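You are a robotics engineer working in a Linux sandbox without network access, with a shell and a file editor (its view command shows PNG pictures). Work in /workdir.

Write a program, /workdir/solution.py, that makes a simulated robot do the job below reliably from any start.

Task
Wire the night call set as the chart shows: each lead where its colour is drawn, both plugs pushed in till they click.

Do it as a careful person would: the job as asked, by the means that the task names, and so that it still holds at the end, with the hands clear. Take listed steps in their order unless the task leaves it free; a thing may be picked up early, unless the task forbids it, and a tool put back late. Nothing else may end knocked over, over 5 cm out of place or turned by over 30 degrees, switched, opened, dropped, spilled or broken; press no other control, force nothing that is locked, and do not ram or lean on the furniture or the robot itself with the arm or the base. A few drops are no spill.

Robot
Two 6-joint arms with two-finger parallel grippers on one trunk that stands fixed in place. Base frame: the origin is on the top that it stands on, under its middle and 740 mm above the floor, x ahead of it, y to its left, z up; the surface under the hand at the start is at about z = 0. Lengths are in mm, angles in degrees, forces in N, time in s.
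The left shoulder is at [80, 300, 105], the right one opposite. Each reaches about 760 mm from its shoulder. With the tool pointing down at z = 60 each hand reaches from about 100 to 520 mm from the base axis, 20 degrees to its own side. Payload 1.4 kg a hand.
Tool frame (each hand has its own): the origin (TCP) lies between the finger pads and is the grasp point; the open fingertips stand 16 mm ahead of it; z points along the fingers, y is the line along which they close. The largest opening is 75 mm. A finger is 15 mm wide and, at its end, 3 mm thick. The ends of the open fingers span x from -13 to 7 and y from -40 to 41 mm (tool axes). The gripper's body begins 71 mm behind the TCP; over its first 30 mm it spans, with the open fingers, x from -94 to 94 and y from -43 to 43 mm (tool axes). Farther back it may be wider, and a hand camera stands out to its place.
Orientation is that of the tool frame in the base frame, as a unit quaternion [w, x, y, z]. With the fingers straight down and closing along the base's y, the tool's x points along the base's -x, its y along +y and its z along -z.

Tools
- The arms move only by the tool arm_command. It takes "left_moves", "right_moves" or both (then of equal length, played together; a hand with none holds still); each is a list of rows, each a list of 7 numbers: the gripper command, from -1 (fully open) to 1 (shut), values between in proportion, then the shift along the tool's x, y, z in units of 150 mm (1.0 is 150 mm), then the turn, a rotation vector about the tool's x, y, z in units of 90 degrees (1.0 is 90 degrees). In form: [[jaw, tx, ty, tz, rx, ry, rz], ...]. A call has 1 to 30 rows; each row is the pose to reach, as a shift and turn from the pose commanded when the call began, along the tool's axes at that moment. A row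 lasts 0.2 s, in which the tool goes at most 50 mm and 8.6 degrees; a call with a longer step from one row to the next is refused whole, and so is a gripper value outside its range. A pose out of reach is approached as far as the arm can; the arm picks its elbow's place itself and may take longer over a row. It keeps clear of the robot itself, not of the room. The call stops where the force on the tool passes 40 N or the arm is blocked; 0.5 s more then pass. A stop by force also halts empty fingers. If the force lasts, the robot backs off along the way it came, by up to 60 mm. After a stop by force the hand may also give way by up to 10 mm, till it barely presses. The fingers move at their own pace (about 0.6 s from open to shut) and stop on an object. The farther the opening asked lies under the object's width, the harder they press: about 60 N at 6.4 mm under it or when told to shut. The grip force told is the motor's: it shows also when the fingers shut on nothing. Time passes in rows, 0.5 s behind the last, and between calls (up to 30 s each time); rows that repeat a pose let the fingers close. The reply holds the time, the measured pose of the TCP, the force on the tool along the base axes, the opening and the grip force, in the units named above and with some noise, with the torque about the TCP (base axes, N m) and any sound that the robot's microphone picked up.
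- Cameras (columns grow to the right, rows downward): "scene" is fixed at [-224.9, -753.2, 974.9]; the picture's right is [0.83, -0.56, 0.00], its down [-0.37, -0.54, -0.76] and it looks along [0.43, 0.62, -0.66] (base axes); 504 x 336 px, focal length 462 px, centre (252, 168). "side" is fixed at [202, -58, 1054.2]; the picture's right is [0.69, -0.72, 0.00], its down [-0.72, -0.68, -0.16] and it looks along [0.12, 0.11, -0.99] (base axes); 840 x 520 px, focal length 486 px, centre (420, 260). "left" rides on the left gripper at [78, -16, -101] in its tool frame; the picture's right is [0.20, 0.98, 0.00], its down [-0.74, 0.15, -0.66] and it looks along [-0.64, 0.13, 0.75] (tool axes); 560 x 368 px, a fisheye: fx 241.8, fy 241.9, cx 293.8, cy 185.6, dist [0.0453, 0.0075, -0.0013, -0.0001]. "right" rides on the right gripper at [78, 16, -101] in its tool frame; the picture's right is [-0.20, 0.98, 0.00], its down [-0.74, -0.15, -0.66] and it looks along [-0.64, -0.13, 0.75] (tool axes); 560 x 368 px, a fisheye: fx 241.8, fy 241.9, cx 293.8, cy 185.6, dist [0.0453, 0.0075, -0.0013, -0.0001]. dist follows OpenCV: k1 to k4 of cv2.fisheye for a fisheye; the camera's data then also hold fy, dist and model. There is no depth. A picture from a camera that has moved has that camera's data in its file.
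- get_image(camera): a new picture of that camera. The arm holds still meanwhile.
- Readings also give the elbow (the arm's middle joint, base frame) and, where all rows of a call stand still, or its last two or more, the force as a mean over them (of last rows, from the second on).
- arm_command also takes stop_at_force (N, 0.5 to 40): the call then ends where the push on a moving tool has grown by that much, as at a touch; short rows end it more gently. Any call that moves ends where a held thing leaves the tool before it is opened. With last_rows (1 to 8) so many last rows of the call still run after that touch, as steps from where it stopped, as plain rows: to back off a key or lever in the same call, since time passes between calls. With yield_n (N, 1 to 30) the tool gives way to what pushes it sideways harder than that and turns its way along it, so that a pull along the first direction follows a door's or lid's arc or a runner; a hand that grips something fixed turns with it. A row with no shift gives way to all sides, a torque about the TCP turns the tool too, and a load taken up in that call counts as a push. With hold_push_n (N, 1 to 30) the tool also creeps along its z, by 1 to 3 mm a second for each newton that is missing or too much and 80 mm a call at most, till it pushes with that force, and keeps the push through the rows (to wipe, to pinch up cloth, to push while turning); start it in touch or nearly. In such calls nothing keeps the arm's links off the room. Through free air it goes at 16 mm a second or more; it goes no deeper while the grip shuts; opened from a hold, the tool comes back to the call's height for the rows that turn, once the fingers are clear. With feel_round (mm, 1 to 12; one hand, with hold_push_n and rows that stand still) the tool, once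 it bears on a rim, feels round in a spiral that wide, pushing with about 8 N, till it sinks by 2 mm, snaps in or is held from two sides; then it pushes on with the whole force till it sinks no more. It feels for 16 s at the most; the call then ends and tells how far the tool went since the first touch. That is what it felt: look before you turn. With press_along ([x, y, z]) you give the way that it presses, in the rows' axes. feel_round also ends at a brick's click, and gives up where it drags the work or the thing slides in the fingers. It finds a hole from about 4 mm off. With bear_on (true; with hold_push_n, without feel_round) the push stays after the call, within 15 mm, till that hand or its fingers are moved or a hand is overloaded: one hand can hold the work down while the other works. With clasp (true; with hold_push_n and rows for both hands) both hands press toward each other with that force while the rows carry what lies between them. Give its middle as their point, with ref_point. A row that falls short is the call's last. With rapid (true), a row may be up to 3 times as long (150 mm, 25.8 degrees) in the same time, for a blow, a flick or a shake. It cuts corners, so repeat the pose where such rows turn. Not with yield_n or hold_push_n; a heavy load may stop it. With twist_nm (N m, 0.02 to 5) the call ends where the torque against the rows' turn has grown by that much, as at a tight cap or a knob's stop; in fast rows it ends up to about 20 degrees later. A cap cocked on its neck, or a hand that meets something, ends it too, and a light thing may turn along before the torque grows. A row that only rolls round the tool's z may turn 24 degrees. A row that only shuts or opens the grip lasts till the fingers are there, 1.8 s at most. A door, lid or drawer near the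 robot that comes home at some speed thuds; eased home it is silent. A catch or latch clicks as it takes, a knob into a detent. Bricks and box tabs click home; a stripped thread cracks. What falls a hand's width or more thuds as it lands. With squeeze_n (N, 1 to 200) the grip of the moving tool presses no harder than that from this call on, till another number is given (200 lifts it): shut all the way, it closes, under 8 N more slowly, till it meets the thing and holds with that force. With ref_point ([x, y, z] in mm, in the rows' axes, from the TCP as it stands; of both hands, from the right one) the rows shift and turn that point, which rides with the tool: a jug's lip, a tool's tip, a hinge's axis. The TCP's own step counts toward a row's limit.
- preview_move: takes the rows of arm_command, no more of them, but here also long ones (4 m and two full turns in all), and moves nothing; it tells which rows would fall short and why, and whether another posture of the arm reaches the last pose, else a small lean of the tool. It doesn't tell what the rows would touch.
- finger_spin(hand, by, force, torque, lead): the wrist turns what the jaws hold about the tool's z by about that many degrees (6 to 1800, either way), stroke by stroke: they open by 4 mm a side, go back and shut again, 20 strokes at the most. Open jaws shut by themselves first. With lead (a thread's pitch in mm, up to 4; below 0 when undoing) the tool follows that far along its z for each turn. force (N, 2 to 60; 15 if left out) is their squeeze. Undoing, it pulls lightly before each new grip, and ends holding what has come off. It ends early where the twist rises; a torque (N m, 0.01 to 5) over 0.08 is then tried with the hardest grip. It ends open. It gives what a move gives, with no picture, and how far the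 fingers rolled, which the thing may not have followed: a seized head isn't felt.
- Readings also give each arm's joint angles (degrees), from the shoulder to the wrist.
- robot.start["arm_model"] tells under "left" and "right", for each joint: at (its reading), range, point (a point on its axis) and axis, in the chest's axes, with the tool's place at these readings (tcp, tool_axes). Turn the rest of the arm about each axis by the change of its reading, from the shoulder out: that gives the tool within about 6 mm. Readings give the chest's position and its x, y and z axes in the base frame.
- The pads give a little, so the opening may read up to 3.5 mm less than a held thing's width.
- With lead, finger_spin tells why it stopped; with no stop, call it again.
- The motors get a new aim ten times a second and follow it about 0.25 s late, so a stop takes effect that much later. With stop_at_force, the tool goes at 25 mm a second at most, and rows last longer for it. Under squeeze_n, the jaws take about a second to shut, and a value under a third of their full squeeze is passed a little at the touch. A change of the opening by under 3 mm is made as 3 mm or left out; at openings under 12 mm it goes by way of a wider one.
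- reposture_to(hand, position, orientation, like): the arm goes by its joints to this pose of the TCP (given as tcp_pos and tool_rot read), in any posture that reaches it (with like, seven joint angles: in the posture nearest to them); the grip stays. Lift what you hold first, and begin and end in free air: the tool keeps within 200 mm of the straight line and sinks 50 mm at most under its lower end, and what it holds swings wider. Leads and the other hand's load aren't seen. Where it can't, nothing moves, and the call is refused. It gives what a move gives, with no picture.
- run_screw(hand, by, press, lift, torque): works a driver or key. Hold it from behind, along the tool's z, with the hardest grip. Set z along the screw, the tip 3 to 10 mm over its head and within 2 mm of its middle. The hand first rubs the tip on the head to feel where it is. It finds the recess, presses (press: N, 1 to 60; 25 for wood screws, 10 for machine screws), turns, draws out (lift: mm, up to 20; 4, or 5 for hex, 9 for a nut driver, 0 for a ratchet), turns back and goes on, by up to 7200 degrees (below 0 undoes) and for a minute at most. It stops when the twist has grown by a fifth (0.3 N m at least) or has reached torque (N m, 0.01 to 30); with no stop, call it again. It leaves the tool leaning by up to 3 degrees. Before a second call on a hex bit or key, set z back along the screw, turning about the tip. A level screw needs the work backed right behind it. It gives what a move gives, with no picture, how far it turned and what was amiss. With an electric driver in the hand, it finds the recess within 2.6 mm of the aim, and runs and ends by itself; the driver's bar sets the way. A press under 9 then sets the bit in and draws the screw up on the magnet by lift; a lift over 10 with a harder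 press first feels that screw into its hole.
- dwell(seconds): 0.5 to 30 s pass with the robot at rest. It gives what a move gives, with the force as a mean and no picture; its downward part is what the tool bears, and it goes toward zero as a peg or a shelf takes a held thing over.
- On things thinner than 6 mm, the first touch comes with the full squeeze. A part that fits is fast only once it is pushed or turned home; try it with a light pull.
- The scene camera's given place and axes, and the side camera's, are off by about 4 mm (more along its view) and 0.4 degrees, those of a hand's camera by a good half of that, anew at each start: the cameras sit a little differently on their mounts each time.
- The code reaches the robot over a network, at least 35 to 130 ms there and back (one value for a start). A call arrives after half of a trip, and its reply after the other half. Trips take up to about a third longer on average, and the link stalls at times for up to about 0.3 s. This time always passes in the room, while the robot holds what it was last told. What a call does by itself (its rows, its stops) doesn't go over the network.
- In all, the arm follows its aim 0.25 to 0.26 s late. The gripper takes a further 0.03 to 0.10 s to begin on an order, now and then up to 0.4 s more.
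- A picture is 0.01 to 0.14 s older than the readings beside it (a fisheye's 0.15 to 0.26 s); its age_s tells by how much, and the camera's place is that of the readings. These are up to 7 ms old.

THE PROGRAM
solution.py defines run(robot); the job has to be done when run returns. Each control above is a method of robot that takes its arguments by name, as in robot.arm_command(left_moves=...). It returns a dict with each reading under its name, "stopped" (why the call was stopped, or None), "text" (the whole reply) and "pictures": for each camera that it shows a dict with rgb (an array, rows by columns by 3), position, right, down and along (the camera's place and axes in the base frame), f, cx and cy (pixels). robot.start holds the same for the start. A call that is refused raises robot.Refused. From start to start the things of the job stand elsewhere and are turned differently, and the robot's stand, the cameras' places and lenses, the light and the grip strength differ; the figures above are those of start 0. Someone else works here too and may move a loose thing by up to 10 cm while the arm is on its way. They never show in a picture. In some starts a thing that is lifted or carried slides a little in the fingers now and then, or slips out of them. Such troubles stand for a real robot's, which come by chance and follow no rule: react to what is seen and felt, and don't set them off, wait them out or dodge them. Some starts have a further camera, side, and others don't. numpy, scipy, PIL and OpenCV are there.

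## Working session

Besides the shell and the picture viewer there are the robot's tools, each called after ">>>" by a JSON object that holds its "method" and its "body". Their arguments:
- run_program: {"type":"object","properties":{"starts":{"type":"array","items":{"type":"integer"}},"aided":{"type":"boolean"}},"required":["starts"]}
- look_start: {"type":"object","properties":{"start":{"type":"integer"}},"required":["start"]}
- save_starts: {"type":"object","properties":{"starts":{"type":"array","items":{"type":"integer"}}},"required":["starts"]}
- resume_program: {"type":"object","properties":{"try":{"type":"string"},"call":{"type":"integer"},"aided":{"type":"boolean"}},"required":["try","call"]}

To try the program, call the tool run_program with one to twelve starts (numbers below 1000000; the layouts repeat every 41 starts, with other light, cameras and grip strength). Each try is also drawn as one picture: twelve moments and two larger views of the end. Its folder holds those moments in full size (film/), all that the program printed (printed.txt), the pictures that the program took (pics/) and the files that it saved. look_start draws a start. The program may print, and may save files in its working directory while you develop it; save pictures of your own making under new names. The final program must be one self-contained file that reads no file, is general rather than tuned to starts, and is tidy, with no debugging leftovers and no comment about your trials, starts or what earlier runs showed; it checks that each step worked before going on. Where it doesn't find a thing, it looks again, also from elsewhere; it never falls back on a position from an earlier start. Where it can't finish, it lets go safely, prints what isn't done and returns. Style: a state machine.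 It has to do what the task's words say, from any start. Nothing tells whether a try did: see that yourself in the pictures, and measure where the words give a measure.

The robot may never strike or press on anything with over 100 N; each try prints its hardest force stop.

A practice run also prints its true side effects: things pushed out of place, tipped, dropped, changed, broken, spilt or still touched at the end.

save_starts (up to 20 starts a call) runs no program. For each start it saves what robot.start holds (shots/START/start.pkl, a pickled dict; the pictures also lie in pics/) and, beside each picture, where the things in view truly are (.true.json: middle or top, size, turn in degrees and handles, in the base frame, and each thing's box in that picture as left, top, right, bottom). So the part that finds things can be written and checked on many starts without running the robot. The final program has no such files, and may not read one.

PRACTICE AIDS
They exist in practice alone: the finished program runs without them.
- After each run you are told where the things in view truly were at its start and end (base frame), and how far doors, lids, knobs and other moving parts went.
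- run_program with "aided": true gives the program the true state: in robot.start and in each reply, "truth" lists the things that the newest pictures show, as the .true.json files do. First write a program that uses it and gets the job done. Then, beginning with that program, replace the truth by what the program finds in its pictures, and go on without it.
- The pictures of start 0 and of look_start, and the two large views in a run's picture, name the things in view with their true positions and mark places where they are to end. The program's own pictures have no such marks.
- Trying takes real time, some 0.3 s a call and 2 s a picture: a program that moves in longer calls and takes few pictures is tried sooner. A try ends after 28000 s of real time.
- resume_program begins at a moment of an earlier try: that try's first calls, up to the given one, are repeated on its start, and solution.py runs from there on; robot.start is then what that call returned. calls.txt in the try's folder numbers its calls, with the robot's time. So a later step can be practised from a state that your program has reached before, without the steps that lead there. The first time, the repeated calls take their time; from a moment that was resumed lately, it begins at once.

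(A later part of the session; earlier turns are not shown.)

```bash
cd /workdir/dev; cat m3.py
```

```text
# ---------------------------------------------------------------------------------------------------- the plugs

class Kind:
    """A lead's colour (as shares of the table's red, green and blue) and the shape of its plugs.

    A plug's frame has its origin in the middle of the grip and its x along the pin.
    """
    half = 15

    def __init__(self, tint, radius, pin):
        self.tint, self.radius, self.pin, self.tip = np.array(tint), radius, pin, self.half + pin
        self.grip = self.rings((-self.half, radius - 0.3), (self.half, radius - 0.3))
        self.boot = self.rings((-self.half - 9, 2.8), (-self.half, 3.6))

    @staticmethod
    def rings(*sections):
        angles = np.linspace(0, 2 * np.pi, 24, endpoint=False)
        return np.concatenate([np.c_[np.full(24, x), r * np.cos(angles), r * np.sin(angles)] for x, r in sections])


KINDS = {"black": Kind((0.24, 0.25, 0.30), 6.0, 9),
         "blue": Kind((0.29, 0.57, 1.42), 7.5, 30),
         "green": Kind((0.32, 0.82, 0.56), 6.2, 14),
         "red": Kind((1.09, 0.41, 0.46), 7.5, 30),
         "yellow": Kind((1.24, 1.26, 0.36), 6.2, 14)}
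DIRECTIONS = np.stack([np.cos(np.arange(64) * np.pi / 32), np.sin(np.arange(64) * np.pi / 32)])


def plug_pose(position, yaw, pitch=0.0):
    return pose(Rotation.from_euler("ZY", [yaw, -pitch], degrees=True).as_matrix(), position)


def yaw_of(frame):
    return np.degrees(np.arctan2(frame[1, 0], frame[0, 0]))


def wood_colour(view):
    """The table's colour in this picture."""
    pixels = np.stack(np.indices(view.gray.shape)[::-1], axis=-1)[::4, ::4]
    spots = view.on_level(pixels, 0)
    near = np.linalg.norm(spots - view.camera[:3, 3], axis=-1) < 420
    table = near & (spots[..., 0] < -15) & (spots[..., 0] > -420) & (view.free[::4, ::4] > 0)
    return np.median(view.rgb[::4, ::4][table], axis=0)


def colour_shares(view, wood):
    """For each colour, how much of each pixel it covers, from 0 (bare wood) to 1."""
    relative = cv2.GaussianBlur(view.rgb, (0, 0), 0.6) / wood.astype(np.float32)
    shares, misfits = {}, {}
    for colour, kind in KINDS.items():
        if colour != "black":
            basis = np.stack([kind.tint, np.ones(3)]).astype(np.float32)
            amounts = relative @ np.linalg.pinv(basis)
            total = np.maximum(amounts.sum(axis=2), 0.3)
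            shares[colour] = np.clip(amounts[..., 0] / total, 0, 1)
            misfits[colour] = np.linalg.norm(relative - np.maximum(amounts, [0, -1]) @ basis, axis=2) / total
    least = np.min(list(misfits.values()), axis=0)
    for colour in shares:
        shares[colour] *= (misfits[colour] <= least) & (misfits[colour] < 0.25)
    brightest = (relative * np.float32([1, 0.9, 0.65])).max(axis=2)
    around = cv2.blur(cv2.morphologyEx(relative[..., 0], cv2.MORPH_CLOSE, np.ones((31, 31), np.uint8)), (15, 15))
    around = np.clip(around, 0.6, 1.3)
    shares["black"] = np.clip((0.75 * around - brightest) / (0.75 * around - 0.27), 0, 1)
    for colour in ("blue", "green", "red"):
        shares[colour] *= np.clip((brightest - 0.22) / 0.15, 0, 1)
        shares["black"] *= np.clip(2 - 3 * shares[colour], 0, 1)
    coloured = (np.max([shares[colour] for colour in misfits], axis=0) > 0.7).astype(np.uint8)
    shaded = cv2.dilate(cv2.erode(coloured, np.ones((5, 5))), cv2.getStructuringElement(cv2.MORPH_ELLIPSE, (23, 23))) > 0
    shares["black"] = np.where(shaded, np.clip((shares["black"] - 0.65) / 0.3, 0, 1), shares["black"])
    return shares


def outside(view, frame, rings, pixels, camera=None):
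    """How far the pixels lie outside the outline of a convex part of a plug."""
    return (pixels @ DIRECTIONS - (view.pixels(apply(frame, rings), camera) @ DIRECTIONS).max(axis=0)).max(axis=1)


def coverage(view, kind, frame, pixels, camera=None, softness=0.7):
    distance = np.minimum(outside(view, frame, kind.grip, pixels, camera), outside(view, frame, kind.boot, pixels, camera))
    return 1 / (1 + np.exp(np.clip(distance / softness, -30, 30)))


def pixels_around(view, kind, frame, usable, margin, camera=None):
    """The usable pixels on and near a plug's outline, but for those where its cord leaves."""
    outline = view.pixels(apply(frame, np.r_[kind.grip, kind.boot]), camera)
    low = np.maximum(outline.min(axis=0) - margin, 0).astype(int)
    high = np.maximum(outline.max(axis=0) + margin + 1, 0).astype(int)
    pixels = np.argwhere(usable[low[1]:high[1], low[0]:high[0]] > 0)[:, ::-1] + low
    cord = kind.rings((-kind.half - 11, 5), (-kind.half - 25, 9))
    near = np.minimum(outside(view, frame, kind.grip, pixels, camera), outside(view, frame, kind.boot, pixels, camera)) < margin
    return pixels[near & (outside(view, frame, cord, pixels, camera) > 0)]


class Sighting:
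    """A plug that lies on the table, as one picture shows it."""

    def __init__(self, colour, frame, fit=1.0, merit=1.0):
        self.colour, self.frame, self.fit, self.merit = colour, frame, fit, merit
        self.kind, self.position, self.yaw = KINDS[colour], frame[:3, 3], yaw_of(frame)
        self.course = None


def distinct(sightings):
    """The best sighting of each plug, the best of all first."""
    kept = []
    for sighting in sorted(sightings, key=lambda sighting: -sighting.merit):
        if not any(other.colour == sighting.colour and np.linalg.norm(other.position - sighting.position) < 14 for other in kept):
            kept.append(sighting)
    return kept


def others(colour):
    return [other for other in KINDS if other != colour]


class Tabletop:
    """What one picture shows of the table."""

    def __init__(self, view):
        self.view, self.wood = view, wood_colour(view)
        self.shares = colour_shares(view, self.wood)

    def share(self, colours):
        return np.max([self.shares[colour] for colour in colours], axis=0)

    def see(self, points, slack=0):
        """How far off each point is seen (infinitely if it is hidden), and how much of each colour shows within about slack of it."""
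        view, shape = self.view, points.shape[:-1]
        pixels, distances = view.pixels(points.reshape(-1, shape[-1], 3)), np.linalg.norm(points - view.camera[:3, 3], axis=-1)
        visible = view.sample(view.free, pixels).reshape(shape) > 0.9
        window = np.ones((2 * round(slack * view.focal[0] / np.median(distances)) + 1,) * 2)
        amounts = {colour: view.sample(cv2.dilate(share * view.free, window), pixels).reshape(shape)
                   for colour, share in self.shares.items()}
        return np.where(visible, distances, np.inf), amounts

    def at(self, points, colours):
        """How much of a lead of these colours shows at each point."""
        return self.view.sample(self.share(colours) * self.view.free, self.view.pixels(points))

    def cord_behind(self, colour, frame):
        """How plainly a cord leaves a plug's rear end, from 0 to 1."""
        turns, lengths = np.radians(np.arange(-40, 41, 4))[:, None], np.arange(3, 19, 2.0)
        points = np.broadcast_arrays(-KINDS[colour].half - 8 - lengths * np.cos(turns), lengths * np.sin(turns), -1.0)
        return min(1.0, 1.5 * self.at(apply(frame, np.stack(points, axis=-1)), [colour]).mean(axis=1).max())

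    def fit_plug(self, colour, position, yaw):
        """Fit a plug that lies on the table to the pixels of its colour.  Other leads may lie across it."""
        view, kind = self.view, KINDS[colour]
        usable = view.free * (cv2.dilate(self.share(others(colour)) * (self.shares[colour] < 0.5), np.ones((3, 3))) < 0.6)
        distance = np.linalg.norm(position - view.camera[:3, 3])
        values = np.r_[position[:2], yaw]

        def frame(values):
            return plug_pose([values[0], values[1], kind.radius], values[2])

        for margin, softness in ((5, 1.0), (2.5, 0.5)):
            pixels = pixels_around(view, kind, frame(values), usable, max(3, margin * view.focal[0] / distance))
            if len(pixels) < 40:
                return None
            pixels = pixels[::1 + len(pixels) // 900]
            seen = self.shares[colour][pixels[:, 1], pixels[:, 0]]
            start = values
            values = start + least_squares(lambda step: coverage(view, kind, frame(start + step), pixels, None, softness) - seen,
                                           np.zeros(3), loss="soft_l1", f_scale=0.4, x_scale=[1, 1, 4], xtol=0.01, max_nfev=10).x
        drawn = coverage(view, kind, frame(values), pixels, None, 0.5)
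        fit = 1 - ((drawn - seen) ** 2).sum() / max((drawn ** 2).sum(), 1)
        outline = view.pixels(apply(frame(values), np.r_[kind.grip, kind.boot]))[None]
        if fit < 0.65 or view.sample(view.free, outline).mean() < 0.93 or view.sample(usable, outline).mean() < 0.35:
            return None
        return Sighting(colour, frame(values), fit, fit + 0.2 * self.cord_behind(colour, frame(values)) - distance / 2000)

    def plugs(self, colours, near=None, within=None):
        """The plugs of these colours that lie on the table, or on it within some distance of a point."""
        view, found = self.view, []
        spots = view.on_level(np.stack(np.indices(view.gray.shape)[::-1], axis=-1), 6.5)
        distances = np.linalg.norm(spots - view.camera[:3, 3], axis=-1)
        table = (view.free > 0) & (spots[..., 0] < -8) & (distances < 420)
        if near is not None:
            table &= np.linalg.norm(spots - near, axis=-1) < within
        for colour in colours:
            covered = ((self.shares[colour] > 0.5) & table).astype(np.uint8)
            thickness = (cv2.distanceTransform(covered, cv2.DIST_L2, 5) - 0.3) * distances / view.focal[0]
            count, labels = cv2.connectedComponents((thickness > 0.62 * KINDS[colour].radius).astype(np.uint8))
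            for label in range(1, count):
                core = spots[labels == label]
                if len(core) < 4 or thickness[labels == label].max() > 14:
                    continue
                middle = core.mean(axis=0)
                axis = np.linalg.svd((core - middle)[:, :2], full_matrices=False)[2][0]
                yaw = np.degrees(np.arctan2(axis[1], axis[0]))
                found += [self.fit_plug(colour, middle + 1.5 * heading(turn), turn) for turn in (yaw, yaw + 180)]
        return distinct([sighting for sighting in found if sighting])

    def covers(self, plug):
        """Whether leads fill the place of a plug here, as they do if it still lies there, half hidden."""
        return self.at(apply(plug.frame, grid(np.arange(-12, 13, 3), [-3, 0, 3], [2]))[None], KINDS).mean() > 0.4


class Scene:
    """What several pictures show of the table, with a plan of its leads (1 mm a cell) from the nearest picture of each place."""
    GROUND = grid(np.arange(-420, 0), np.arange(-480, 480), [2.5]).reshape(420, 960, 3)

    def __init__(self):
        self.tabletops = []
        self.nearest = np.full(self.GROUND.shape[:2], np.inf)
        self.plan = {colour: np.full(self.nearest.shape, 0.1, np.float32) for colour in KINDS}

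    def add(self, tabletop):
        self.tabletops.append(tabletop)
        distances, amounts = tabletop.see(self.GROUND)
        for colour, amount in amounts.items():
            self.plan[colour] = np.where(distances < self.nearest, np.clip(2.5 * amount - 0.75, 0, 1), self.plan[colour])
        self.nearest = np.minimum(self.nearest, distances)

    def wood(self, hand):
        return np.median([tabletop.wood for tabletop in self.tabletops if tabletop.view.hand == hand], axis=0)

    def read(self, plan, points):
        return View.sample(plan, (points - self.GROUND[0, 0])[..., 1::-1].reshape(len(points), -1, 2)).reshape(points.shape[:-1])

    def cords(self, points, colours):
        """Whether a lead of these colours shows uppermost at each point of the table (0 to 1)."""
        return np.max([self.read(self.plan[colour], points) for colour in colours], axis=0)

    def occupied(self, points):
        """For each colour, whether its lead is at each point in space (0 to 1): all near pictures have to agree."""
        distances, amounts = zip(*(tabletop.see(points, slack=1.5) for tabletop in self.tabletops))
        near = np.array(distances) <= np.clip(np.sort(distances, axis=0)[:2][-1], 400, 520)
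        return {colour: np.clip(3 * np.where(near, [seen[colour] for seen in amounts], 1).min(axis=0) - 1, 0, 1) * near.any(axis=0)
                for colour in KINDS}

    def trace(self, plug, places):
        """The points at evenly spaced places along a plug and its cord: the smoothest way on its colour or under other leads."""
        foreign = np.max([self.plan[colour] for colour in others(plug.colour)], axis=0)
        likely = cv2.GaussianBlur(np.maximum(self.plan[plug.colour], 0.4 * foreign), (0, 0), 1.0)
        paths = apply(plug.frame, grid(-places[places <= 24], [0], [0]))[None]
        yaws, scores, stride = np.array([plug.yaw]), np.zeros(1), (places[1] - places[0]) * np.arange(1, 5)[:, None] / 4
        while paths.shape[1] < len(places):
            parents, turns, _ = grid(np.arange(len(yaws)), np.arange(-32, 33, 4), [0]).astype(int).T
            yaws = yaws[parents] + turns
            steps = paths[parents, -1:] - heading(yaws)[:, None] * stride
            scores = scores[parents] + self.read(likely, steps).mean(axis=1) - (turns / 50) ** 2
            order = np.argsort(-scores)
            _, first = np.unique(np.c_[steps[order, -1] // 1.5, yaws[order] // 8], axis=0, return_index=True)
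            kept = order[np.sort(first)[:200]]
            paths, yaws, scores = np.concatenate([paths[parents], steps[:, -1:]], axis=1)[kept], yaws[kept], scores[kept]
        return paths[0]

    def in_socket(self, socket, colour):
        """Whether a plug of this colour sticks in a socket; None if no picture shows the place."""
        points, misses = grid(np.arange(-29, -18), [SOCKET_Y[socket]], [SOCKET_Z + 2])[None], []
        for tabletop in self.tabletops:
            if tabletop.see(points)[0].max() < 480:
                seen = np.median(View.sample(tabletop.view.rgb, tabletop.view.pixels(points))[0], axis=0)
                miss = np.log((seen + 1) / tabletop.wood / KINDS[colour].tint)
                misses.append(np.linalg.norm(miss - 0.5 * miss.mean()))
        return bool(min(misses) < 0.45) if misses else None


class Course:
    """How a plug's cord runs, and maps of what lies around it: of other leads, low and high, and of its own.

    A place is given by how far it lies behind the plug's middle, along the cord, and how far beside that.
    """
    KNOTS, BEHIND, BESIDE = np.arange(-56, 201, 8), np.arange(-46, 191, 2), np.arange(-17, 18)
    HEIGHTS = [2, 6, 10, 14, 19, 25, 31, 37, 43, 49, 55, 62]

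    def __init__(self, scene, plug):
        self.points = scene.trace(plug, self.KNOTS)
        section = grid([0], self.BESIDE, self.HEIGHTS).reshape(len(self.BESIDE), -1, 3)
        points = np.array([apply(self.frame(behind, 0), section) for behind in self.BEHIND])
        occupied, line = scene.occupied(points), points[:, np.abs(self.BESIDE) < 2, 0]
        foreign = np.max([occupied[colour] for colour in others(plug.colour)], axis=0)
        self.low, self.high = foreign[..., :4].max(axis=2), foreign[..., 4:].max(axis=2)
        self.own = occupied[plug.colour][..., :2].max(axis=2)
        uppermost = {colour: scene.cords(line, [colour]).mean(axis=1) for colour in KINDS}
        self.shown = self.BEHIND[uppermost[plug.colour] > 0.5]
        self.lying = np.intersect1d(self.shown, self.BEHIND[self.own[:, np.abs(self.BESIDE) < 3].max(axis=1) > 0.5])
        self.under = {}
        for colour in others(plug.colour):
            hidden = (uppermost[colour] > np.maximum(uppermost[plug.colour], 0.3)) & (self.BEHIND > -plug.kind.half + 2)
            crossed = occupied[colour][:, np.abs(self.BESIDE) < 3].max(axis=(1, 2)) > 0.5
            crossed &= np.convolve(hidden, np.ones(31), "same") > 0
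            self.under[colour] = self.BEHIND[(hidden | crossed) & (self.BEHIND < self.shown.max(initial=24))]

    def frame(self, behind, height=2.0):
        """The pose at a place of the cord, with x toward the plug."""
        ahead, here, back = np.transpose([np.interp(np.add(behind, [-8, 0, 8]), self.KNOTS, part) for part in self.points.T[:2]])
        return plug_pose([*here, height], np.degrees(np.arctan2(*(ahead - back)[::-1])))


def rim_scores(view, held, radius, angles, colour, offsets):
    """How plainly a picture shows a held grip's rim (at these angles from its top), with its middle at each of the offsets."""
    outward = np.c_[0 * angles, np.sin(np.radians(angles)), np.cos(np.radians(angles))]
    unlike = cv2.GaussianBlur(np.linalg.norm(view.rgb - colour, axis=2).astype(np.float32), (0, 0), 0.5)
    inner, outer = (view.sample(unlike, view.pixels(apply(held, offsets[:, None] + (radius + side) * outward), view.mount))
                    for side in (-0.55, 0.55))
    edge = (outer - inner) / (0.35 * inner + 25)
    return (edge / (1 + np.abs(edge) / 2)).mean(axis=1)


def fit_held(view, colour, held, wood):
    """A held plug's pose from the rims at both ends of its grip, given how far forward its tip is; None if they aren't seen."""
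    kind = KINDS[colour]
    rear_end = apply(held, grid([-kind.half], np.arange(-5, 5.1, 0.5), np.arange(-9, 9.1, 0.5)))
    seen = view.sample(view.rgb, view.pixels(rear_end[None], view.mount))[0]
    likeness = -seen.sum(axis=1) if colour == "black" else seen / wood @ (kind.tint - kind.tint.mean())
    lit = np.median(seen[likeness >= np.percentile(likeness, 70)], axis=0)
    ys, zs = np.zeros(1) if colour == "black" else np.arange(-1, 1.1, 0.25), np.arange(-12, 12.1, 0.25)
    offsets, shape = grid([0], ys, zs), (len(ys), len(zs))
    rear = rim_scores(view, held, kind.radius - 0.1, np.arange(0, 360, 10), lit, offsets - [kind.half, 0, 0])
    front = rim_scores(view, held, kind.radius - 0.7, np.arange(-40, 41, 8), lit if colour == "black" else lit / 2,
                       offsets + [kind.half, 0, 0])
    rear, front = np.broadcast_arrays(rear.reshape(shape)[:, :, None], front.reshape(shape)[:, None, :])
    y, z_rear, z_front = np.meshgrid(ys, zs, zs, indexing="ij")
    z, pitch = (z_rear + z_front) / 2, np.degrees(np.arctan((z_front - z_rear) / (2 * kind.half)))
    scores = rear + 0.5 * front - 0.02 * (y ** 2 + (z / 4) ** 2 + (pitch / 9) ** 2)
    best = np.unravel_index(scores.argmax(), scores.shape)
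    return held @ plug_pose([0, y[best], z[best]], 0, pitch[best]) if rear[best] > 0.15 and front[best] > 0.3 else None


# ---------------------------------------------------------------------------------------------------- the chart

INKS = {"black": (0.2, 0.2, 0.2), "blue": (0.25, 0.45, 0.85), "green": (0.25, 0.65, 0.35), "red": (0.9, 0.27, 0.25),
        "yellow": (0.97, 0.8, 0.2)}


def wiring_on_chart(view):
    """The colour for each socket, from left to right, or None.

    The leads are drawn hanging from the row of sockets, so a level line just under that row crosses ten strokes.
    """
    plane = np.stack(np.broadcast_arrays(200.0, np.arange(420, -420, -1.0), np.arange(420, 80, -1.0)[:, None]), axis=-1)
    pixels = view.pixels(plane)
    picture = cv2.blur(view.sample(view.rgb * view.free[..., None], pixels), (1, 7))
    paper = cv2.blur(cv2.morphologyEx(picture, cv2.MORPH_CLOSE, np.ones((1, 17))), (5, 5))
    white = paper.min(axis=2) > 0.7 * np.percentile(paper.min(axis=2), 95)
    ink = (1 - picture / np.maximum(paper, 1)) * cv2.erode(white.astype(np.uint8), np.ones((3, 15)))[..., None]
    darkening = unit(1 - np.array(list(INKS.values())))
    readings = []
    for row in ink:
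        inked = np.flatnonzero(row.max(axis=1) > 0.35)
        strokes = [run for run in np.split(inked, np.flatnonzero(np.diff(inked) > 1) + 1) if len(run) > 1]
        colours = tuple(list(INKS)[(darkening @ row[stroke].sum(axis=0)).argmax()] for stroke in strokes)
        if sorted(colours) == sorted(2 * list(INKS)):
            readings.append(colours)
    best = max(readings, key=readings.count, default=None)
    return best if readings.count(best) >= max(10, 0.8 * len(readings)) else None
```

```bash
cd /workdir/dev; cat m4.py m5.py
```

```text
# ---------------------------------------------------------------------------------------------------- moving

CAMERA_REAR = (96, 0, -101)


class Rig:
    """Moves the arms in the set's frame and takes their pictures.

    The joints are soft and stick: a joint that turns trails its aim by its friction, around a sag that depends on
    the posture and is learnt from the readings.  A push bends each joint by its torque, and the links by a little
    more that the motors don't read.  All this is added to the aim.
    """
    FRICTION = np.array([0.3, 0.6, 0.75, 0.5, 0.45, 0.35])
    STIFFNESS = np.array([80.0, 80, 80, 10, 10, 10])
    FLEX = np.array([0.0018, 0.0018, 0.0018, 0, 0, 0])

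    def __init__(self, robot):
        self.robot, self.reading = robot, robot.start
        self.chains = {hand: Chain(robot.start, hand) for hand in HANDS}
        self.calibration = Calibration(robot.start, self.chains)
        self.angles = {hand: self.chains[hand].home.copy() for hand in HANDS}
        self.aim = {hand: self.chains[hand].home.copy() for hand in HANDS}
        self.sag = {hand: np.zeros(6) for hand in HANDS}
        self.jaw = {hand: 75.0 for hand in HANDS}
        self.clicked = False

    def take(self, reading):
        self.reading = reading
        self.clicked |= any(line.startswith("heard") and ("snap" in line or "click" in line)
                            for line in reading["text"].splitlines())
        for hand, chain in self.chains.items():
            w, x, y, z = reading[hand + "_tool_rot"]
            tool = pose(Rotation.from_quat([x, y, z, w]).as_matrix(), reading[hand + "_tcp_pos"])
            joints = np.array(reading[hand + "_joint angles"])[Chain.JOINTS]
            solved = chain.solve(tool, joints)
            self.angles[hand] = joints if solved is None else solved

    def tool(self, hand):
        return self.calibration.tool(hand, self.angles[hand])

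    def shoulder(self, hand):
        return apply(inverse(self.calibration.set_pose()), self.chains[hand].points[0])

    def opening(self, hand):
        return self.reading[hand + "_grip_width"]

    def reach(self, hand, goal, spare=5):
        """The readings at a pose, or None if a joint would come within spare degrees of its limit or the camera meet the robot."""
        chain = self.chains[hand]
        in_base = self.calibration.set_pose() @ goal
        rear = apply(in_base, CAMERA_REAR)
        ahead, beside, _ = rear - chain.points[0]
        if rear[2] < 150 and (np.hypot(ahead / 80, beside / 145) < 1 or ahead < -25 or np.hypot(*rear[:2]) < 75):
            return None
        swing = np.degrees(np.arctan2(*(in_base[:2, 3] - chain.points[0, :2])[::-1]))
        roll = np.clip(wrapped(yaw_of(in_base) + 180 - swing), -110, 110)
        seed = np.array([swing * chain.axes[0, 2], 15, 110, 35, 90, roll * chain.axes[5, 2]])
        angles = self.calibration.angles_for(hand, goal, seed)
        return angles if angles is not None and chain.margin(angles) > spare else None

    def rest_aim(self, hand):
        """Make the arm's aim the pose that it reads, so that it presses on nothing and its aim is known."""
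        self.aim[hand] = self.angles[hand]
        try:
            self.take(self.robot.reposture_to(hand=hand, position=self.reading[hand + "_tcp_pos"],
                                              orientation=self.reading[hand + "_tool_rot"],
                                              like=self.reading[hand + "_joint angles"]))
        except self.robot.Refused:
            pass

    def rows(self, hand, aims):
        """Rows through the aims, with more of them where a step would be too long."""
        chain, kept, previous = self.chains[hand], [], self.aim[hand]
        for aim in aims:
            aim = np.clip(aim, chain.limits[:, 0] + 0.2, chain.limits[:, 1] - 0.2)
            step = to_twist(inverse(chain.tool_at(previous)) @ chain.tool_at(aim))
            count = int(max(np.linalg.norm(step[:3]) / 46, np.linalg.norm(step[3:]) / 7.8)) + 1
            kept += list(np.linspace(previous, aim, count + 1)[1:])
            previous = aim
        return kept

    def send(self, aims, rest=0):
        """Play the joint aims (a list for each hand), with rest rows at the end."""
        aims = {hand: self.rows(hand, path) for hand, path in aims.items()}
        count = max(len(path) for path in aims.values()) + rest
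        for first in range(0, count, 30):
            moves, last = {}, {}
            for hand, path in aims.items():
                part = (path + [path[-1]] * count)[first:min(first + 30, count)]
                origin = inverse(self.chains[hand].tool_at(self.aim[hand]))
                steps = [to_twist(origin @ self.chains[hand].tool_at(angles)) / [150, 150, 150, 90, 90, 90] for angles in part]
                moves[hand + "_moves"] = [[1 - 2 * self.jaw[hand] / 75, *map(float, step)] for step in steps]
                last[hand] = part[-1]
            try:
                self.take(self.robot.arm_command(**moves))
            except self.robot.Refused as refusal:
                raise Trouble(refusal)
            stop = self.reading["stopped"]
            if stop:
                for hand in aims:
                    self.rest_aim(hand)
                raise Trouble(stop)
            self.aim.update(last)

    def plan(self, hand, goals, pace):
        """The readings along straight lines through the goals, at about pace mm a row."""
        angles, here, path = self.angles[hand], self.tool(hand), []
        for goal in goals:
            rows = int(max(distance_of(here, goal) / pace, np.linalg.norm(to_twist(inverse(here) @ goal)[3:]) / 6.5)) + 1
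            shares = np.arange(1, rows + 1) / rows
            for share in np.r_[shares[:-1], 1 - 0.3 / rows, 1] if goal is goals[-1] else shares:
                angles = self.calibration.angles_for(hand, between(here, goal, share), angles)
                if angles is None or self.chains[hand].margin(angles) < -8:
                    raise Trouble("the way is out of reach")
                path.append(angles)
            here = goal
        return path

    def angles_at(self, hand, goal):
        return self.plan(hand, [goal], 1000)[-1]

    def aims_along(self, hand, path):
        """The aims that make the joints follow a path, and the way that each joint turns last."""
        way, previous, aims = np.zeros(6), self.angles[hand], []
        lead = np.clip(self.aim[hand] - self.angles[hand] - self.sag[hand], -self.FRICTION, self.FRICTION)
        for angles in path:
            turning = np.abs(angles - previous) > 0.1
            way = np.where(turning, np.sign(angles - previous), way)
            previous = np.where(turning, angles, previous)
            lead = np.where(turning, 0.8 * way * self.FRICTION, lead)
            aims.append(angles + self.sag[hand] + lead)
        return aims, way

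    def move(self, goals, pace=45, rest=0, touching=False):
        """Move each hand along straight lines through its goals, and check that it gets there."""
        plans = {hand: self.aims_along(hand, self.plan(hand, poses, pace)) for hand, poses in goals.items()}
        self.send({hand: aims for hand, (aims, _) in plans.items()}, rest)
        for hand, (_, way) in plans.items():
            if distance_of(self.tool(hand), goals[hand][-1]) > 25:
                self.rest_aim(hand)
                raise Trouble("the %s hand is held back" % hand)
            if not touching:
                lead = self.aim[hand] - self.angles[hand] - self.sag[hand]
                friction = np.where(way != 0, 0.8 * way * self.FRICTION, np.clip(lead, -self.FRICTION, self.FRICTION))
                self.sag[hand] = np.clip(self.sag[hand] + 0.5 * np.clip(lead - friction, -0.6, 0.6), -2.5, 2.5)

    def haul(self, hand, goals, pace=30):
        """Move in short stretches, so that a cord that snags is noticed before it pulls hard."""
        for first, last in zip([self.tool(hand)] + goals, goals):
            for share in np.linspace(0, 1, 1 + int(np.ceil((distance_of(first, last) - 1) / 90)))[1:]:
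                self.move({hand: [between(first, last, share)]}, pace, touching=last[2, 3] < 50)

    def settle(self, hand, start, goal, trim):
        """Go from start to the nearby goal so that every joint arrives from one side, which ends repeatably."""
        first, last = (self.angles_at(hand, place) + self.sag[hand] + trim for place in (start, goal))
        way = np.where(last - first < -0.15, -1, 1)
        lead = way * self.FRICTION
        self.send({hand: [first - lead, first - lead - 0.5 * way, first, first + lead]
                   + [first + (last - first) * share + lead for share in (0.4, 0.7, 0.9, 1)]})

    def torques(self, hand, angles, point, force):
        """The joints' torques while a point of the tool pushes along x."""
        levers = np.degrees(self.chains[hand].jacobian(angles + self.calibration.error(hand), point)[:3]) / 1000
        return levers.T @ self.calibration.set_pose()[:3, 0] * force

    def pushing(self, hand, goal, point, force):
        """The aim that keeps the tool at goal while a point of it pushes along x."""
        angles = self.angles_at(hand, goal)
        return angles + self.sag[hand] + np.degrees(self.torques(hand, angles, point, force) * (1 / self.STIFFNESS + self.FLEX))

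    def strongest(self, hand, point):
        """The push along x, by a point of the tool, at which a joint gives way nearly as far as the arm allows."""
        return 24 / np.abs(np.degrees(self.torques(hand, self.angles[hand], point, 1) / self.STIFFNESS)).max()

    def bent_tool(self, hand, point, force):
        """Where the tool is while a point of it pushes along x."""
        angles = self.angles[hand]
        return self.calibration.tool(hand, angles - np.degrees(self.torques(hand, angles, point, force) * self.FLEX))

    def set_jaw(self, hand, opening):
        """Open or shut the fingers.  A stop halts them, so they are then told once more."""
        self.jaw[hand] = opening
        try:
            self.send({hand: [self.aim[hand]]}, rest=1)
        except Trouble:
            self.send({hand: [self.aim[hand]]}, rest=1)

    def look(self, hand, search=False, learn=True):
        """A picture with its pose.  Without learn it leaves the calibration alone, as for an arm that is bent by a push."""
        picture = self.robot.get_image(camera=hand)["pictures"][hand]
        angles = self.chains[hand].solve(camera_pose(picture) @ inverse(self.calibration.nominal[hand]), self.angles[hand])
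        view = View(picture, hand, self.angles[hand] if angles is None else angles, self.opening(hand))
        (self.calibration if learn else copy.deepcopy(self.calibration)).locate(view, search)
        return view


# ---------------------------------------------------------------------------------------------------- planning

TILT = 34
CARRY_HEIGHT = 130
CORNER = np.array([6.0, 0, 16])
CAMERA_CASE = grid((62, 96), (-34, 0, 34), (-118, -84))
# Sections of a finger (tool axes): z, the x of its front and back edges, and its thickness.
FINGER_SECTIONS = np.array([[16, -6, 6, 3], [-10, -25, 7, 8], [-35, -43, 7, 24], [-52, -65, 7, 25], [-62, -94, 7, 25]])


def fingers_at(point, yaw, tilt=TILT):
    """The hand's pose that has the lowest corner of its fingers at a point."""
    tool = hand_pose(point, yaw, tilt)
    return shifted(tool, -tool[:3, :3] @ CORNER)


def grip_of(frame, height=0.0, turned=False):
    """The hand's pose for gripping a plug or cord on the table from behind or, turned, from its front."""
    return fingers_at([*apply(frame, [6 if turned else -6, 0, 0])[:2], height], yaw_of(frame) + 180 * turned)


def usual_hold(kind):
    """A plug's pose in the hand that has gripped it as planned."""
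    plug = plug_pose([0, 0, kind.radius], 0)
    return inverse(grip_of(plug)) @ plug


def plug_facing(socket, kind, roll, offset, turn=(0, 0, 0)):
    """The pose of a plug, rolled about its pin, that has its tip at an offset from a socket's mouth, turned about that mouth."""
    mouth = from_twist([0, SOCKET_Y[socket], SOCKET_Z, *turn]) @ from_twist([0, 0, 0, roll, 0, 0])
    return mouth @ plug_pose(np.add([-kind.tip, 0, 0], offset), 0)


def raised(tool, height):
    return shifted(tool, [0, 0, max(0, height - tool[2, 3])])


def lifted_off(tool):
    """The pose in which the open fingers have left what they gripped."""
    return tool @ pose(np.eye(3), [-13, 0, -34])


def bearing(tool):
    """The yaw along which a hand's camera looks."""
    return np.degrees(np.arctan2(-tool[0, 1], tool[1, 1]))


def hand_fits(tool, opening, filled):
    """Whether the hand can come down to this pose past the units and the plugs in the filled sockets."""
    sections = np.linspace(FINGER_SECTIONS[:-1], FINGER_SECTIONS[1:], 5).reshape(-1, 4)
    finger = np.concatenate([grid(np.linspace(front, back, 4), [opening / 2, opening / 2 + thickness], [z])
                             for z, front, back, thickness in sections])
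    x, y, z = apply(tool, np.r_[finger, finger * [1, -1, 1], BODY, CAMERA_CASE]).T
    top = np.select([x > 14, x > -1.5, x > -14], [100, 86, 17], -10) * (np.abs(y) < 375)
    for socket in filled:
        top = np.maximum(top, np.select([x > -33, x > -50], [52, 45]) * (np.abs(y - SOCKET_Y[socket]) < 10))
    return not np.any((top > 0) & (z < top))


class Errand:
    """One plug's way.

    A hand grips the plug, or its cord some length behind it.  Where other leads hang over the plug, the fingers come
    down behind those and run up along the cord, which shoves them ahead.  The hand draws the plug out from under other
    leads, and takes it to a socket, or lays it down so that the gripped part comes to a spot.
    """

    def __init__(self, plug, hand, behind=0, turned=False):
        self.plug, self.kind, self.hand, self.behind, self.turned = plug, plug.kind, hand, behind, turned
        self.radius = 2.0 if behind else plug.kind.radius
        self.opening = 2 * self.radius + (16 if behind else 12)
        self.run_up = self.setbacks = 0
        self.socket = self.roll = self.spot = self.origin = None
        self.roundabout = False

    def frame(self, back=0):
        """The pose of the part to grip, or of the cord some length back from it."""
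        return self.plug.course.frame(self.behind + back) if self.behind + back else self.plug.frame

    def landing(self):
        """The pose that the fingers come down at."""
        return self.frame(self.run_up)

    def landing_opening(self):
        return self.opening if self.run_up < 24 else 15

    def tool(self, height, frame=None):
        return grip_of(self.frame() if frame is None else frame, height, self.turned)

    def in_the_way(self):
        """How much the fingers would meet on their way, in square mm of cord that they land on or that would jam before them."""
        course, beside = self.plug.course, np.abs(Course.BESIDE)
        back = (Course.BEHIND[:, None] - self.behind) * (-1 if self.turned else 1)
        under = (back >= self.run_up - 7) & (back <= self.run_up + 13)
        passed = (back >= -7) & (back < self.run_up - 7) & (beside < self.opening / 2 + 3)
        fingers = under * np.interp(beside - self.landing_opening() / 2, [1, 5], [1, 0])
        stray = course.own * (beside > np.where(Course.BEHIND[:, None] < 20, self.kind.radius + 5, 8))
        return 2 * float((fingers * np.maximum(course.low, 0.3 * course.high * (beside < 5))
                          + 0.2 * passed * course.low + 0.5 * (fingers + passed) * stray).sum())

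    def crossing(self):
        """The hindmost place before the fingers where another lead crosses the plug or its cord, or None."""
        course = self.plug.course
        crossed = Course.BEHIND[np.maximum(course.low, course.high)[:, np.abs(Course.BESIDE) < 4].max(axis=1) > 0.6]
        crossed = crossed[(crossed > -self.kind.tip - 2) & (crossed < self.behind + self.run_up + 12)]
        return None if self.turned or len(crossed) < 2 else crossed.max()

    def pull(self):
        """How far the plug has to be drawn back to come out from under other leads."""
        return 0 if self.crossing() is None else self.crossing() + self.kind.tip + 10


def count_near(marks, places, within):
    """How many of the marks lie near each of the places."""
    return sum(np.linalg.norm((places - mark)[..., :2], axis=-1) < within for mark in marks)


def depth_in_loop(ys, places):
    """How far places lie inside the loop that a lead makes between sockets at these ys."""
    half = np.ptp(ys) / 2
    across = np.abs(places[..., 1] - ys.mean()) / (half + 18)
    return places[..., 0] + np.sqrt(205 ** 2 - half ** 2) * (1 - across ** np.interp(half, [45, 110], [4, 2.2]))


class Planner:
    """Chooses what to do next with the plugs that lie on the table.

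    One lead is wired at a time, in the order that leaves the fewest plugs under other leads, and from the plug that
    leads the way, so that its legs don't cross.  The places where a grip has failed or a plug was laid before are shunned.
    """

    def __init__(self, job):
        self.rig, self.wiring, self.filled, self.scene, self.plugs = job.rig, job.wiring, job.filled, job.scene, job.plugs
        self.failed, self.laid = job.failed, job.laid

    def sockets(self, colour, filled=None):
        return [socket for socket, wanted in enumerate(self.wiring) if wanted == colour and filled in (None, socket in self.filled)]

    def can_grip(self, hand, tool, spare=8):
        return all(self.rig.reach(hand, raised(tool, z), spare) is not None for z in (0, 105)) and hand_fits(tool, 28, self.filled)

    def roll_at(self, hand, socket, held=None):
        """How the hand is rolled at a socket, or None if it can't serve it.

        Leaning toward its own side, a hand reaches farther across and shares the push among its wrist's joints.
        """
        kind = KINDS[self.wiring[socket]]
        for roll in np.array([38, 30, 20, 10]) * (-1 if hand == "left" else 1):
            home = plug_facing(socket, kind, roll, [kind.pin, 0, 0]) @ inverse(usual_hold(kind) if held is None else held)
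            if (hand_fits(home, 2 * kind.radius + 12, self.filled) and self.rig.reach(hand, home, 26) is not None
                    and self.rig.reach(hand, raised(home, CARRY_HEIGHT), 12) is not None):
                return roll
        return None

    def in_loop(self, colour, position):
        """Whether a place lies between a wired lead and the units."""
        ys = SOCKET_Y[self.sockets(colour, True)]
        return (len(ys) == 2 and ys.min() - 40 < position[1] < ys.max() + 40
                and self.scene.cords(position - grid(np.arange(-15, 200), [0], [0]), [colour]).max() > 0.5)

    def threading(self, errand):
        """What speaks against lifting a lead that runs under others behind the fingers, which threads it through them."""
        cost, landing = 0, errand.behind + errand.run_up
        for colour, places in errand.plug.course.under.items():
            nearest = places[places > landing - 2].min(initial=1000) - landing
            if nearest < 250 and self.in_loop(colour, errand.landing()[:3, 3]):
                return 50
            cost = max(cost, np.interp(nearest, [80, 150], [25 if self.sockets(colour, False) else 10, 0]))
        return cost

    def best_run_up(self, errand):
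        """Give the errand the run-up that does least harm, and tell what that costs."""
        costs, failed = {}, self.failed[errand.plug.colour]
        for errand.run_up in [0] if errand.behind or errand.turned else range(0, 57, 8):
            cost = (errand.in_the_way() + self.threading(errand) + errand.run_up / 5
                    + 12 * count_near(failed, errand.landing()[:3, 3], 12))
            if not costs or cost < min(costs.values()) and self.can_grip(errand.hand, errand.tool(0, errand.landing()), 4):
                costs[errand.run_up] = cost
        errand.run_up = min(costs, key=costs.get)
        return costs[errand.run_up] + 8 * count_near(failed, errand.frame()[:3, 3], 40)

    def encloses(self, plug, other):
        """Whether another lead's plug lies beside this plug's cord, where that cord would sweep it along."""
        behind, beside, _ = apply(inverse(plug.frame), other.position)
        return other.colour != plug.colour and -190 < behind < -45 and abs(beside) < 36

    def leading(self, plug):
        """Whether a plug lies nearer to its sockets than the lead's other one."""
        middle = SOCKET_Y[self.sockets(plug.colour, False)].mean()
        return plug is min((other for other in self.plugs if other.colour == plug.colour),
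                           key=lambda other: abs(other.position[1] - middle))

    def piled(self, colour, colours):
        """Whether a lead lies on or under one of these."""
        return any(len(plug.course.under[other]) for plug in self.plugs for other in others(plug.colour)
                   if {plug.colour, other} - {colour} <= set(colours) and colour in (plug.colour, other))

    def order_costs(self):
        """For each lead, what speaks against the best of the orders that begin with it."""
        colours, places = [colour for colour in KINDS if any(plug.colour == colour for plug in self.plugs)], np.arange(0, 161, 16)
        begun = [colour for colour in colours if self.sockets(colour, True)]
        costs = dict.fromkeys(itertools.permutations(colours), 0.0)
        for plug in self.plugs:
            frames = [plug.course.frame(behind) for behind in places]
            in_reach = np.array([any(self.can_grip(hand, grip_of(frame)) for hand in HANDS) for frame in frames])
            depths = {colour: depth_in_loop(SOCKET_Y[self.sockets(colour)], np.array(frames)[:, :3, 3]) for colour in colours}
            for order in costs:
                earlier, later = order[:order.index(plug.colour)], order[order.index(plug.colour) + 1:]
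                if earlier:
                    depth = np.max([depths[colour] for colour in earlier], axis=0)
                    first = next(rank for rank, colour in enumerate(earlier) if depths[colour][0] >= min(depth[0], 0))
                    stuck = not np.any(in_reach & (depth < -15))
                    costs[order] += np.interp(depth[0], [-25, 15], [0, 1]) * (
                        1.5 + self.leading(plug) * (2 + 8 * stuck) + 4 * self.piled(plug.colour, order[first + 1:]))
                costs[order] += sum(np.interp(plug.course.under[colour].min(initial=999), [90, 190, 250], [24, 10, 0]) for colour in later)
                costs[order] += sum(2 for other in self.plugs if other.colour in later and self.encloses(plug, other))
        return {colour: -50 if colour in begun else
                min(min(cost for order, cost in costs.items() if order[0] == colour) - min(costs.values()), 10) * 3 for colour in colours}

    def socket_cost(self, plug, socket):
        """What speaks against this socket: crossing the lead's other leg, and keeping the hand from plugs that lie before it."""
        y, cost = SOCKET_Y[socket], 0
        for other in [other for other in self.plugs if other is not plug]:
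            cost += (4 * np.interp(abs(other.position[1] - y), [25, 50], [1, 0]) * np.interp(other.position[0], [-110, -70], [0, 1])
                     * (3 if other.colour == plug.colour else 1))
            if other.colour == plug.colour:
                side = np.sign(plug.position[1] - other.position[1])
                cost += 22 * (side != np.sign(y - SOCKET_Y[self.sockets(plug.colour, False)].mean()))
                cost += 30 * (side != np.sign(y - other.position[1]))
        return cost

    def free_spot(self, errand):
        """A clear place to lay the plug down in, best of all one from where a hand can easily take it to a socket."""
        plug, radius = errand.plug, errand.kind.radius
        places = grid(np.arange(-244, -99, 12), np.arange(-408, 409, 12), [radius])
        around = grid(np.arange(-36 - errand.behind, 40, 3), np.arange(-27, 28, 3), [3 - radius])
        weights = np.maximum(np.exp(-(around[:, :2] ** 2).sum(axis=1) / 30 ** 2), 0.3 * (around[:, 0] < 0) * (np.abs(around[:, 1]) < 15))
        costs = self.scene.cords(places[:, None] + around, others(plug.colour)) @ weights
        costs += np.linalg.norm(places - plug.position, axis=1) / 100 + 10 * count_near(self.laid[plug.colour], places, 45)
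        for other in self.plugs:
            costs += 50 * (np.linalg.norm(places - other.position, axis=1) < 45)
            if other.colour == plug.colour:
                costs += 10 * ((places - other.position)[:, 1] * (plug.position - other.position)[1] < 0)
        if errand.crossing() is not None:
            drawn = np.linalg.norm(places - [errand.behind, 0, 0] - plug.course.frame(errand.crossing())[:3, 3], axis=1)
            costs += 0.3 * np.maximum(errand.behind + errand.kind.tip + 20 - drawn, 0)
        for socket in self.sockets(plug.colour, True):
            costs += np.maximum(np.linalg.norm(places - [errand.behind - 40, SOCKET_Y[socket], 0], axis=1) - 290 + errand.behind, 0)
        order = np.argsort(costs)
        order = order[np.sort(np.unique(places[order] // 48, axis=0, return_index=True)[1])]
        socket = min(self.sockets(plug.colour, False), key=lambda socket: self.socket_cost(plug, socket))
        takers = [hand for hand in HANDS if self.roll_at(hand, socket)] or HANDS
        spots = []
        for yaw in np.sign(plug.yaw) * np.array([0, 35, 60, 80]) if errand.turned else [0]:
            for cost, place in zip(costs[order], places[order]):
                lying = plug_pose(place, yaw)
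                sprung = shifted(lying, 45 * unit(plug.position - place + 1e-6) * [0, 1, 0])
                spot = shifted(lying, -errand.behind * heading(yaw))
                if cost < 50 and self.can_grip(errand.hand, errand.tool(0, spot)):
                    able = [hand for hand in HANDS if self.can_grip(hand, grip_of(lying))]
                    handy = any(hand in takers and self.can_grip(hand, grip_of(sprung)) for hand in able)
                    spots += [(cost + abs(yaw) / 8 + 25 * (not handy), spot)] * bool(able)
                    if handy:
                        break
        return min(spots, key=lambda spot: spot[0])[1] if spots else None

    def ways(self, plug):
        """The errands that bring a plug on, each with its cost.  The spot of one without a socket is still to be found."""
        found, easiest = [], np.inf
        detour = 19 + 4 * len(self.laid[plug.colour]) + 8 * (not self.leading(plug))
        for hand in HANDS:
            taking = Errand(plug, hand)
            taking.roundabout = any(other is not plug and other.colour == plug.colour and self.threading(Errand(other, hand)) == 50
                                    for other in self.plugs)
            if self.can_grip(hand, taking.tool(0)):
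                cost = self.best_run_up(taking) + 3 * (not self.can_grip(hand, taking.tool(0), 22))
                easiest = min(easiest, cost)
                found.append((cost + detour, taking))
                for socket in self.sockets(plug.colour, False):
                    errand = copy.copy(taking)
                    errand.socket, errand.roll = socket, self.roll_at(hand, socket)
                    if errand.roll:
                        across = abs(SOCKET_Y[socket] - self.rig.shoulder(hand)[1])
                        found.append((cost + self.socket_cost(plug, socket) + across / 200, errand))
        if easiest > 15:
            for behind in [0, *np.intersect1d(plug.course.lying, np.arange(34, 180, 8))]:
                for errand in [Errand(plug, hand, behind, turned) for hand in HANDS for turned in (False, True)]:
                    if (behind or errand.turned) and self.can_grip(errand.hand, errand.tool(0), 5):
                        found.append((detour + behind / 25 + 10 * errand.turned + self.best_run_up(errand), errand))
        return found

    def reseating(self):
        """The errand for a plug that sticks in its socket without having clicked, if there is one."""
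        for socket, colour in enumerate(self.wiring):
            lying = sum(plug.colour == colour for plug in self.plugs)
            if socket not in self.filled and lying < len(self.sockets(colour, False)) and self.scene.in_socket(socket, colour):
                for hand in sorted(HANDS, key=lambda hand: abs(SOCKET_Y[socket] - self.rig.shoulder(hand)[1])):
                    roll = self.roll_at(hand, socket)
                    if roll:
                        frame = plug_facing(socket, KINDS[colour], roll, [0.7 * KINDS[colour].pin, 0, 0])
                        errand = Errand(Sighting(colour, frame), hand)
                        errand.socket, errand.roll = socket, roll
                        return errand
        return None

    def choose(self):
        lead_costs = self.order_costs()
        ways = [(cost + lead_costs[plug.colour], errand) for plug in self.plugs for cost, errand in self.ways(plug)]
        for _, errand in sorted(ways, key=lambda way: way[0])[:12]:
            if errand.socket is None:
                errand.spot = self.free_spot(errand)
            if errand.socket is not None or errand.spot is not None:
                return errand
        return None
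```

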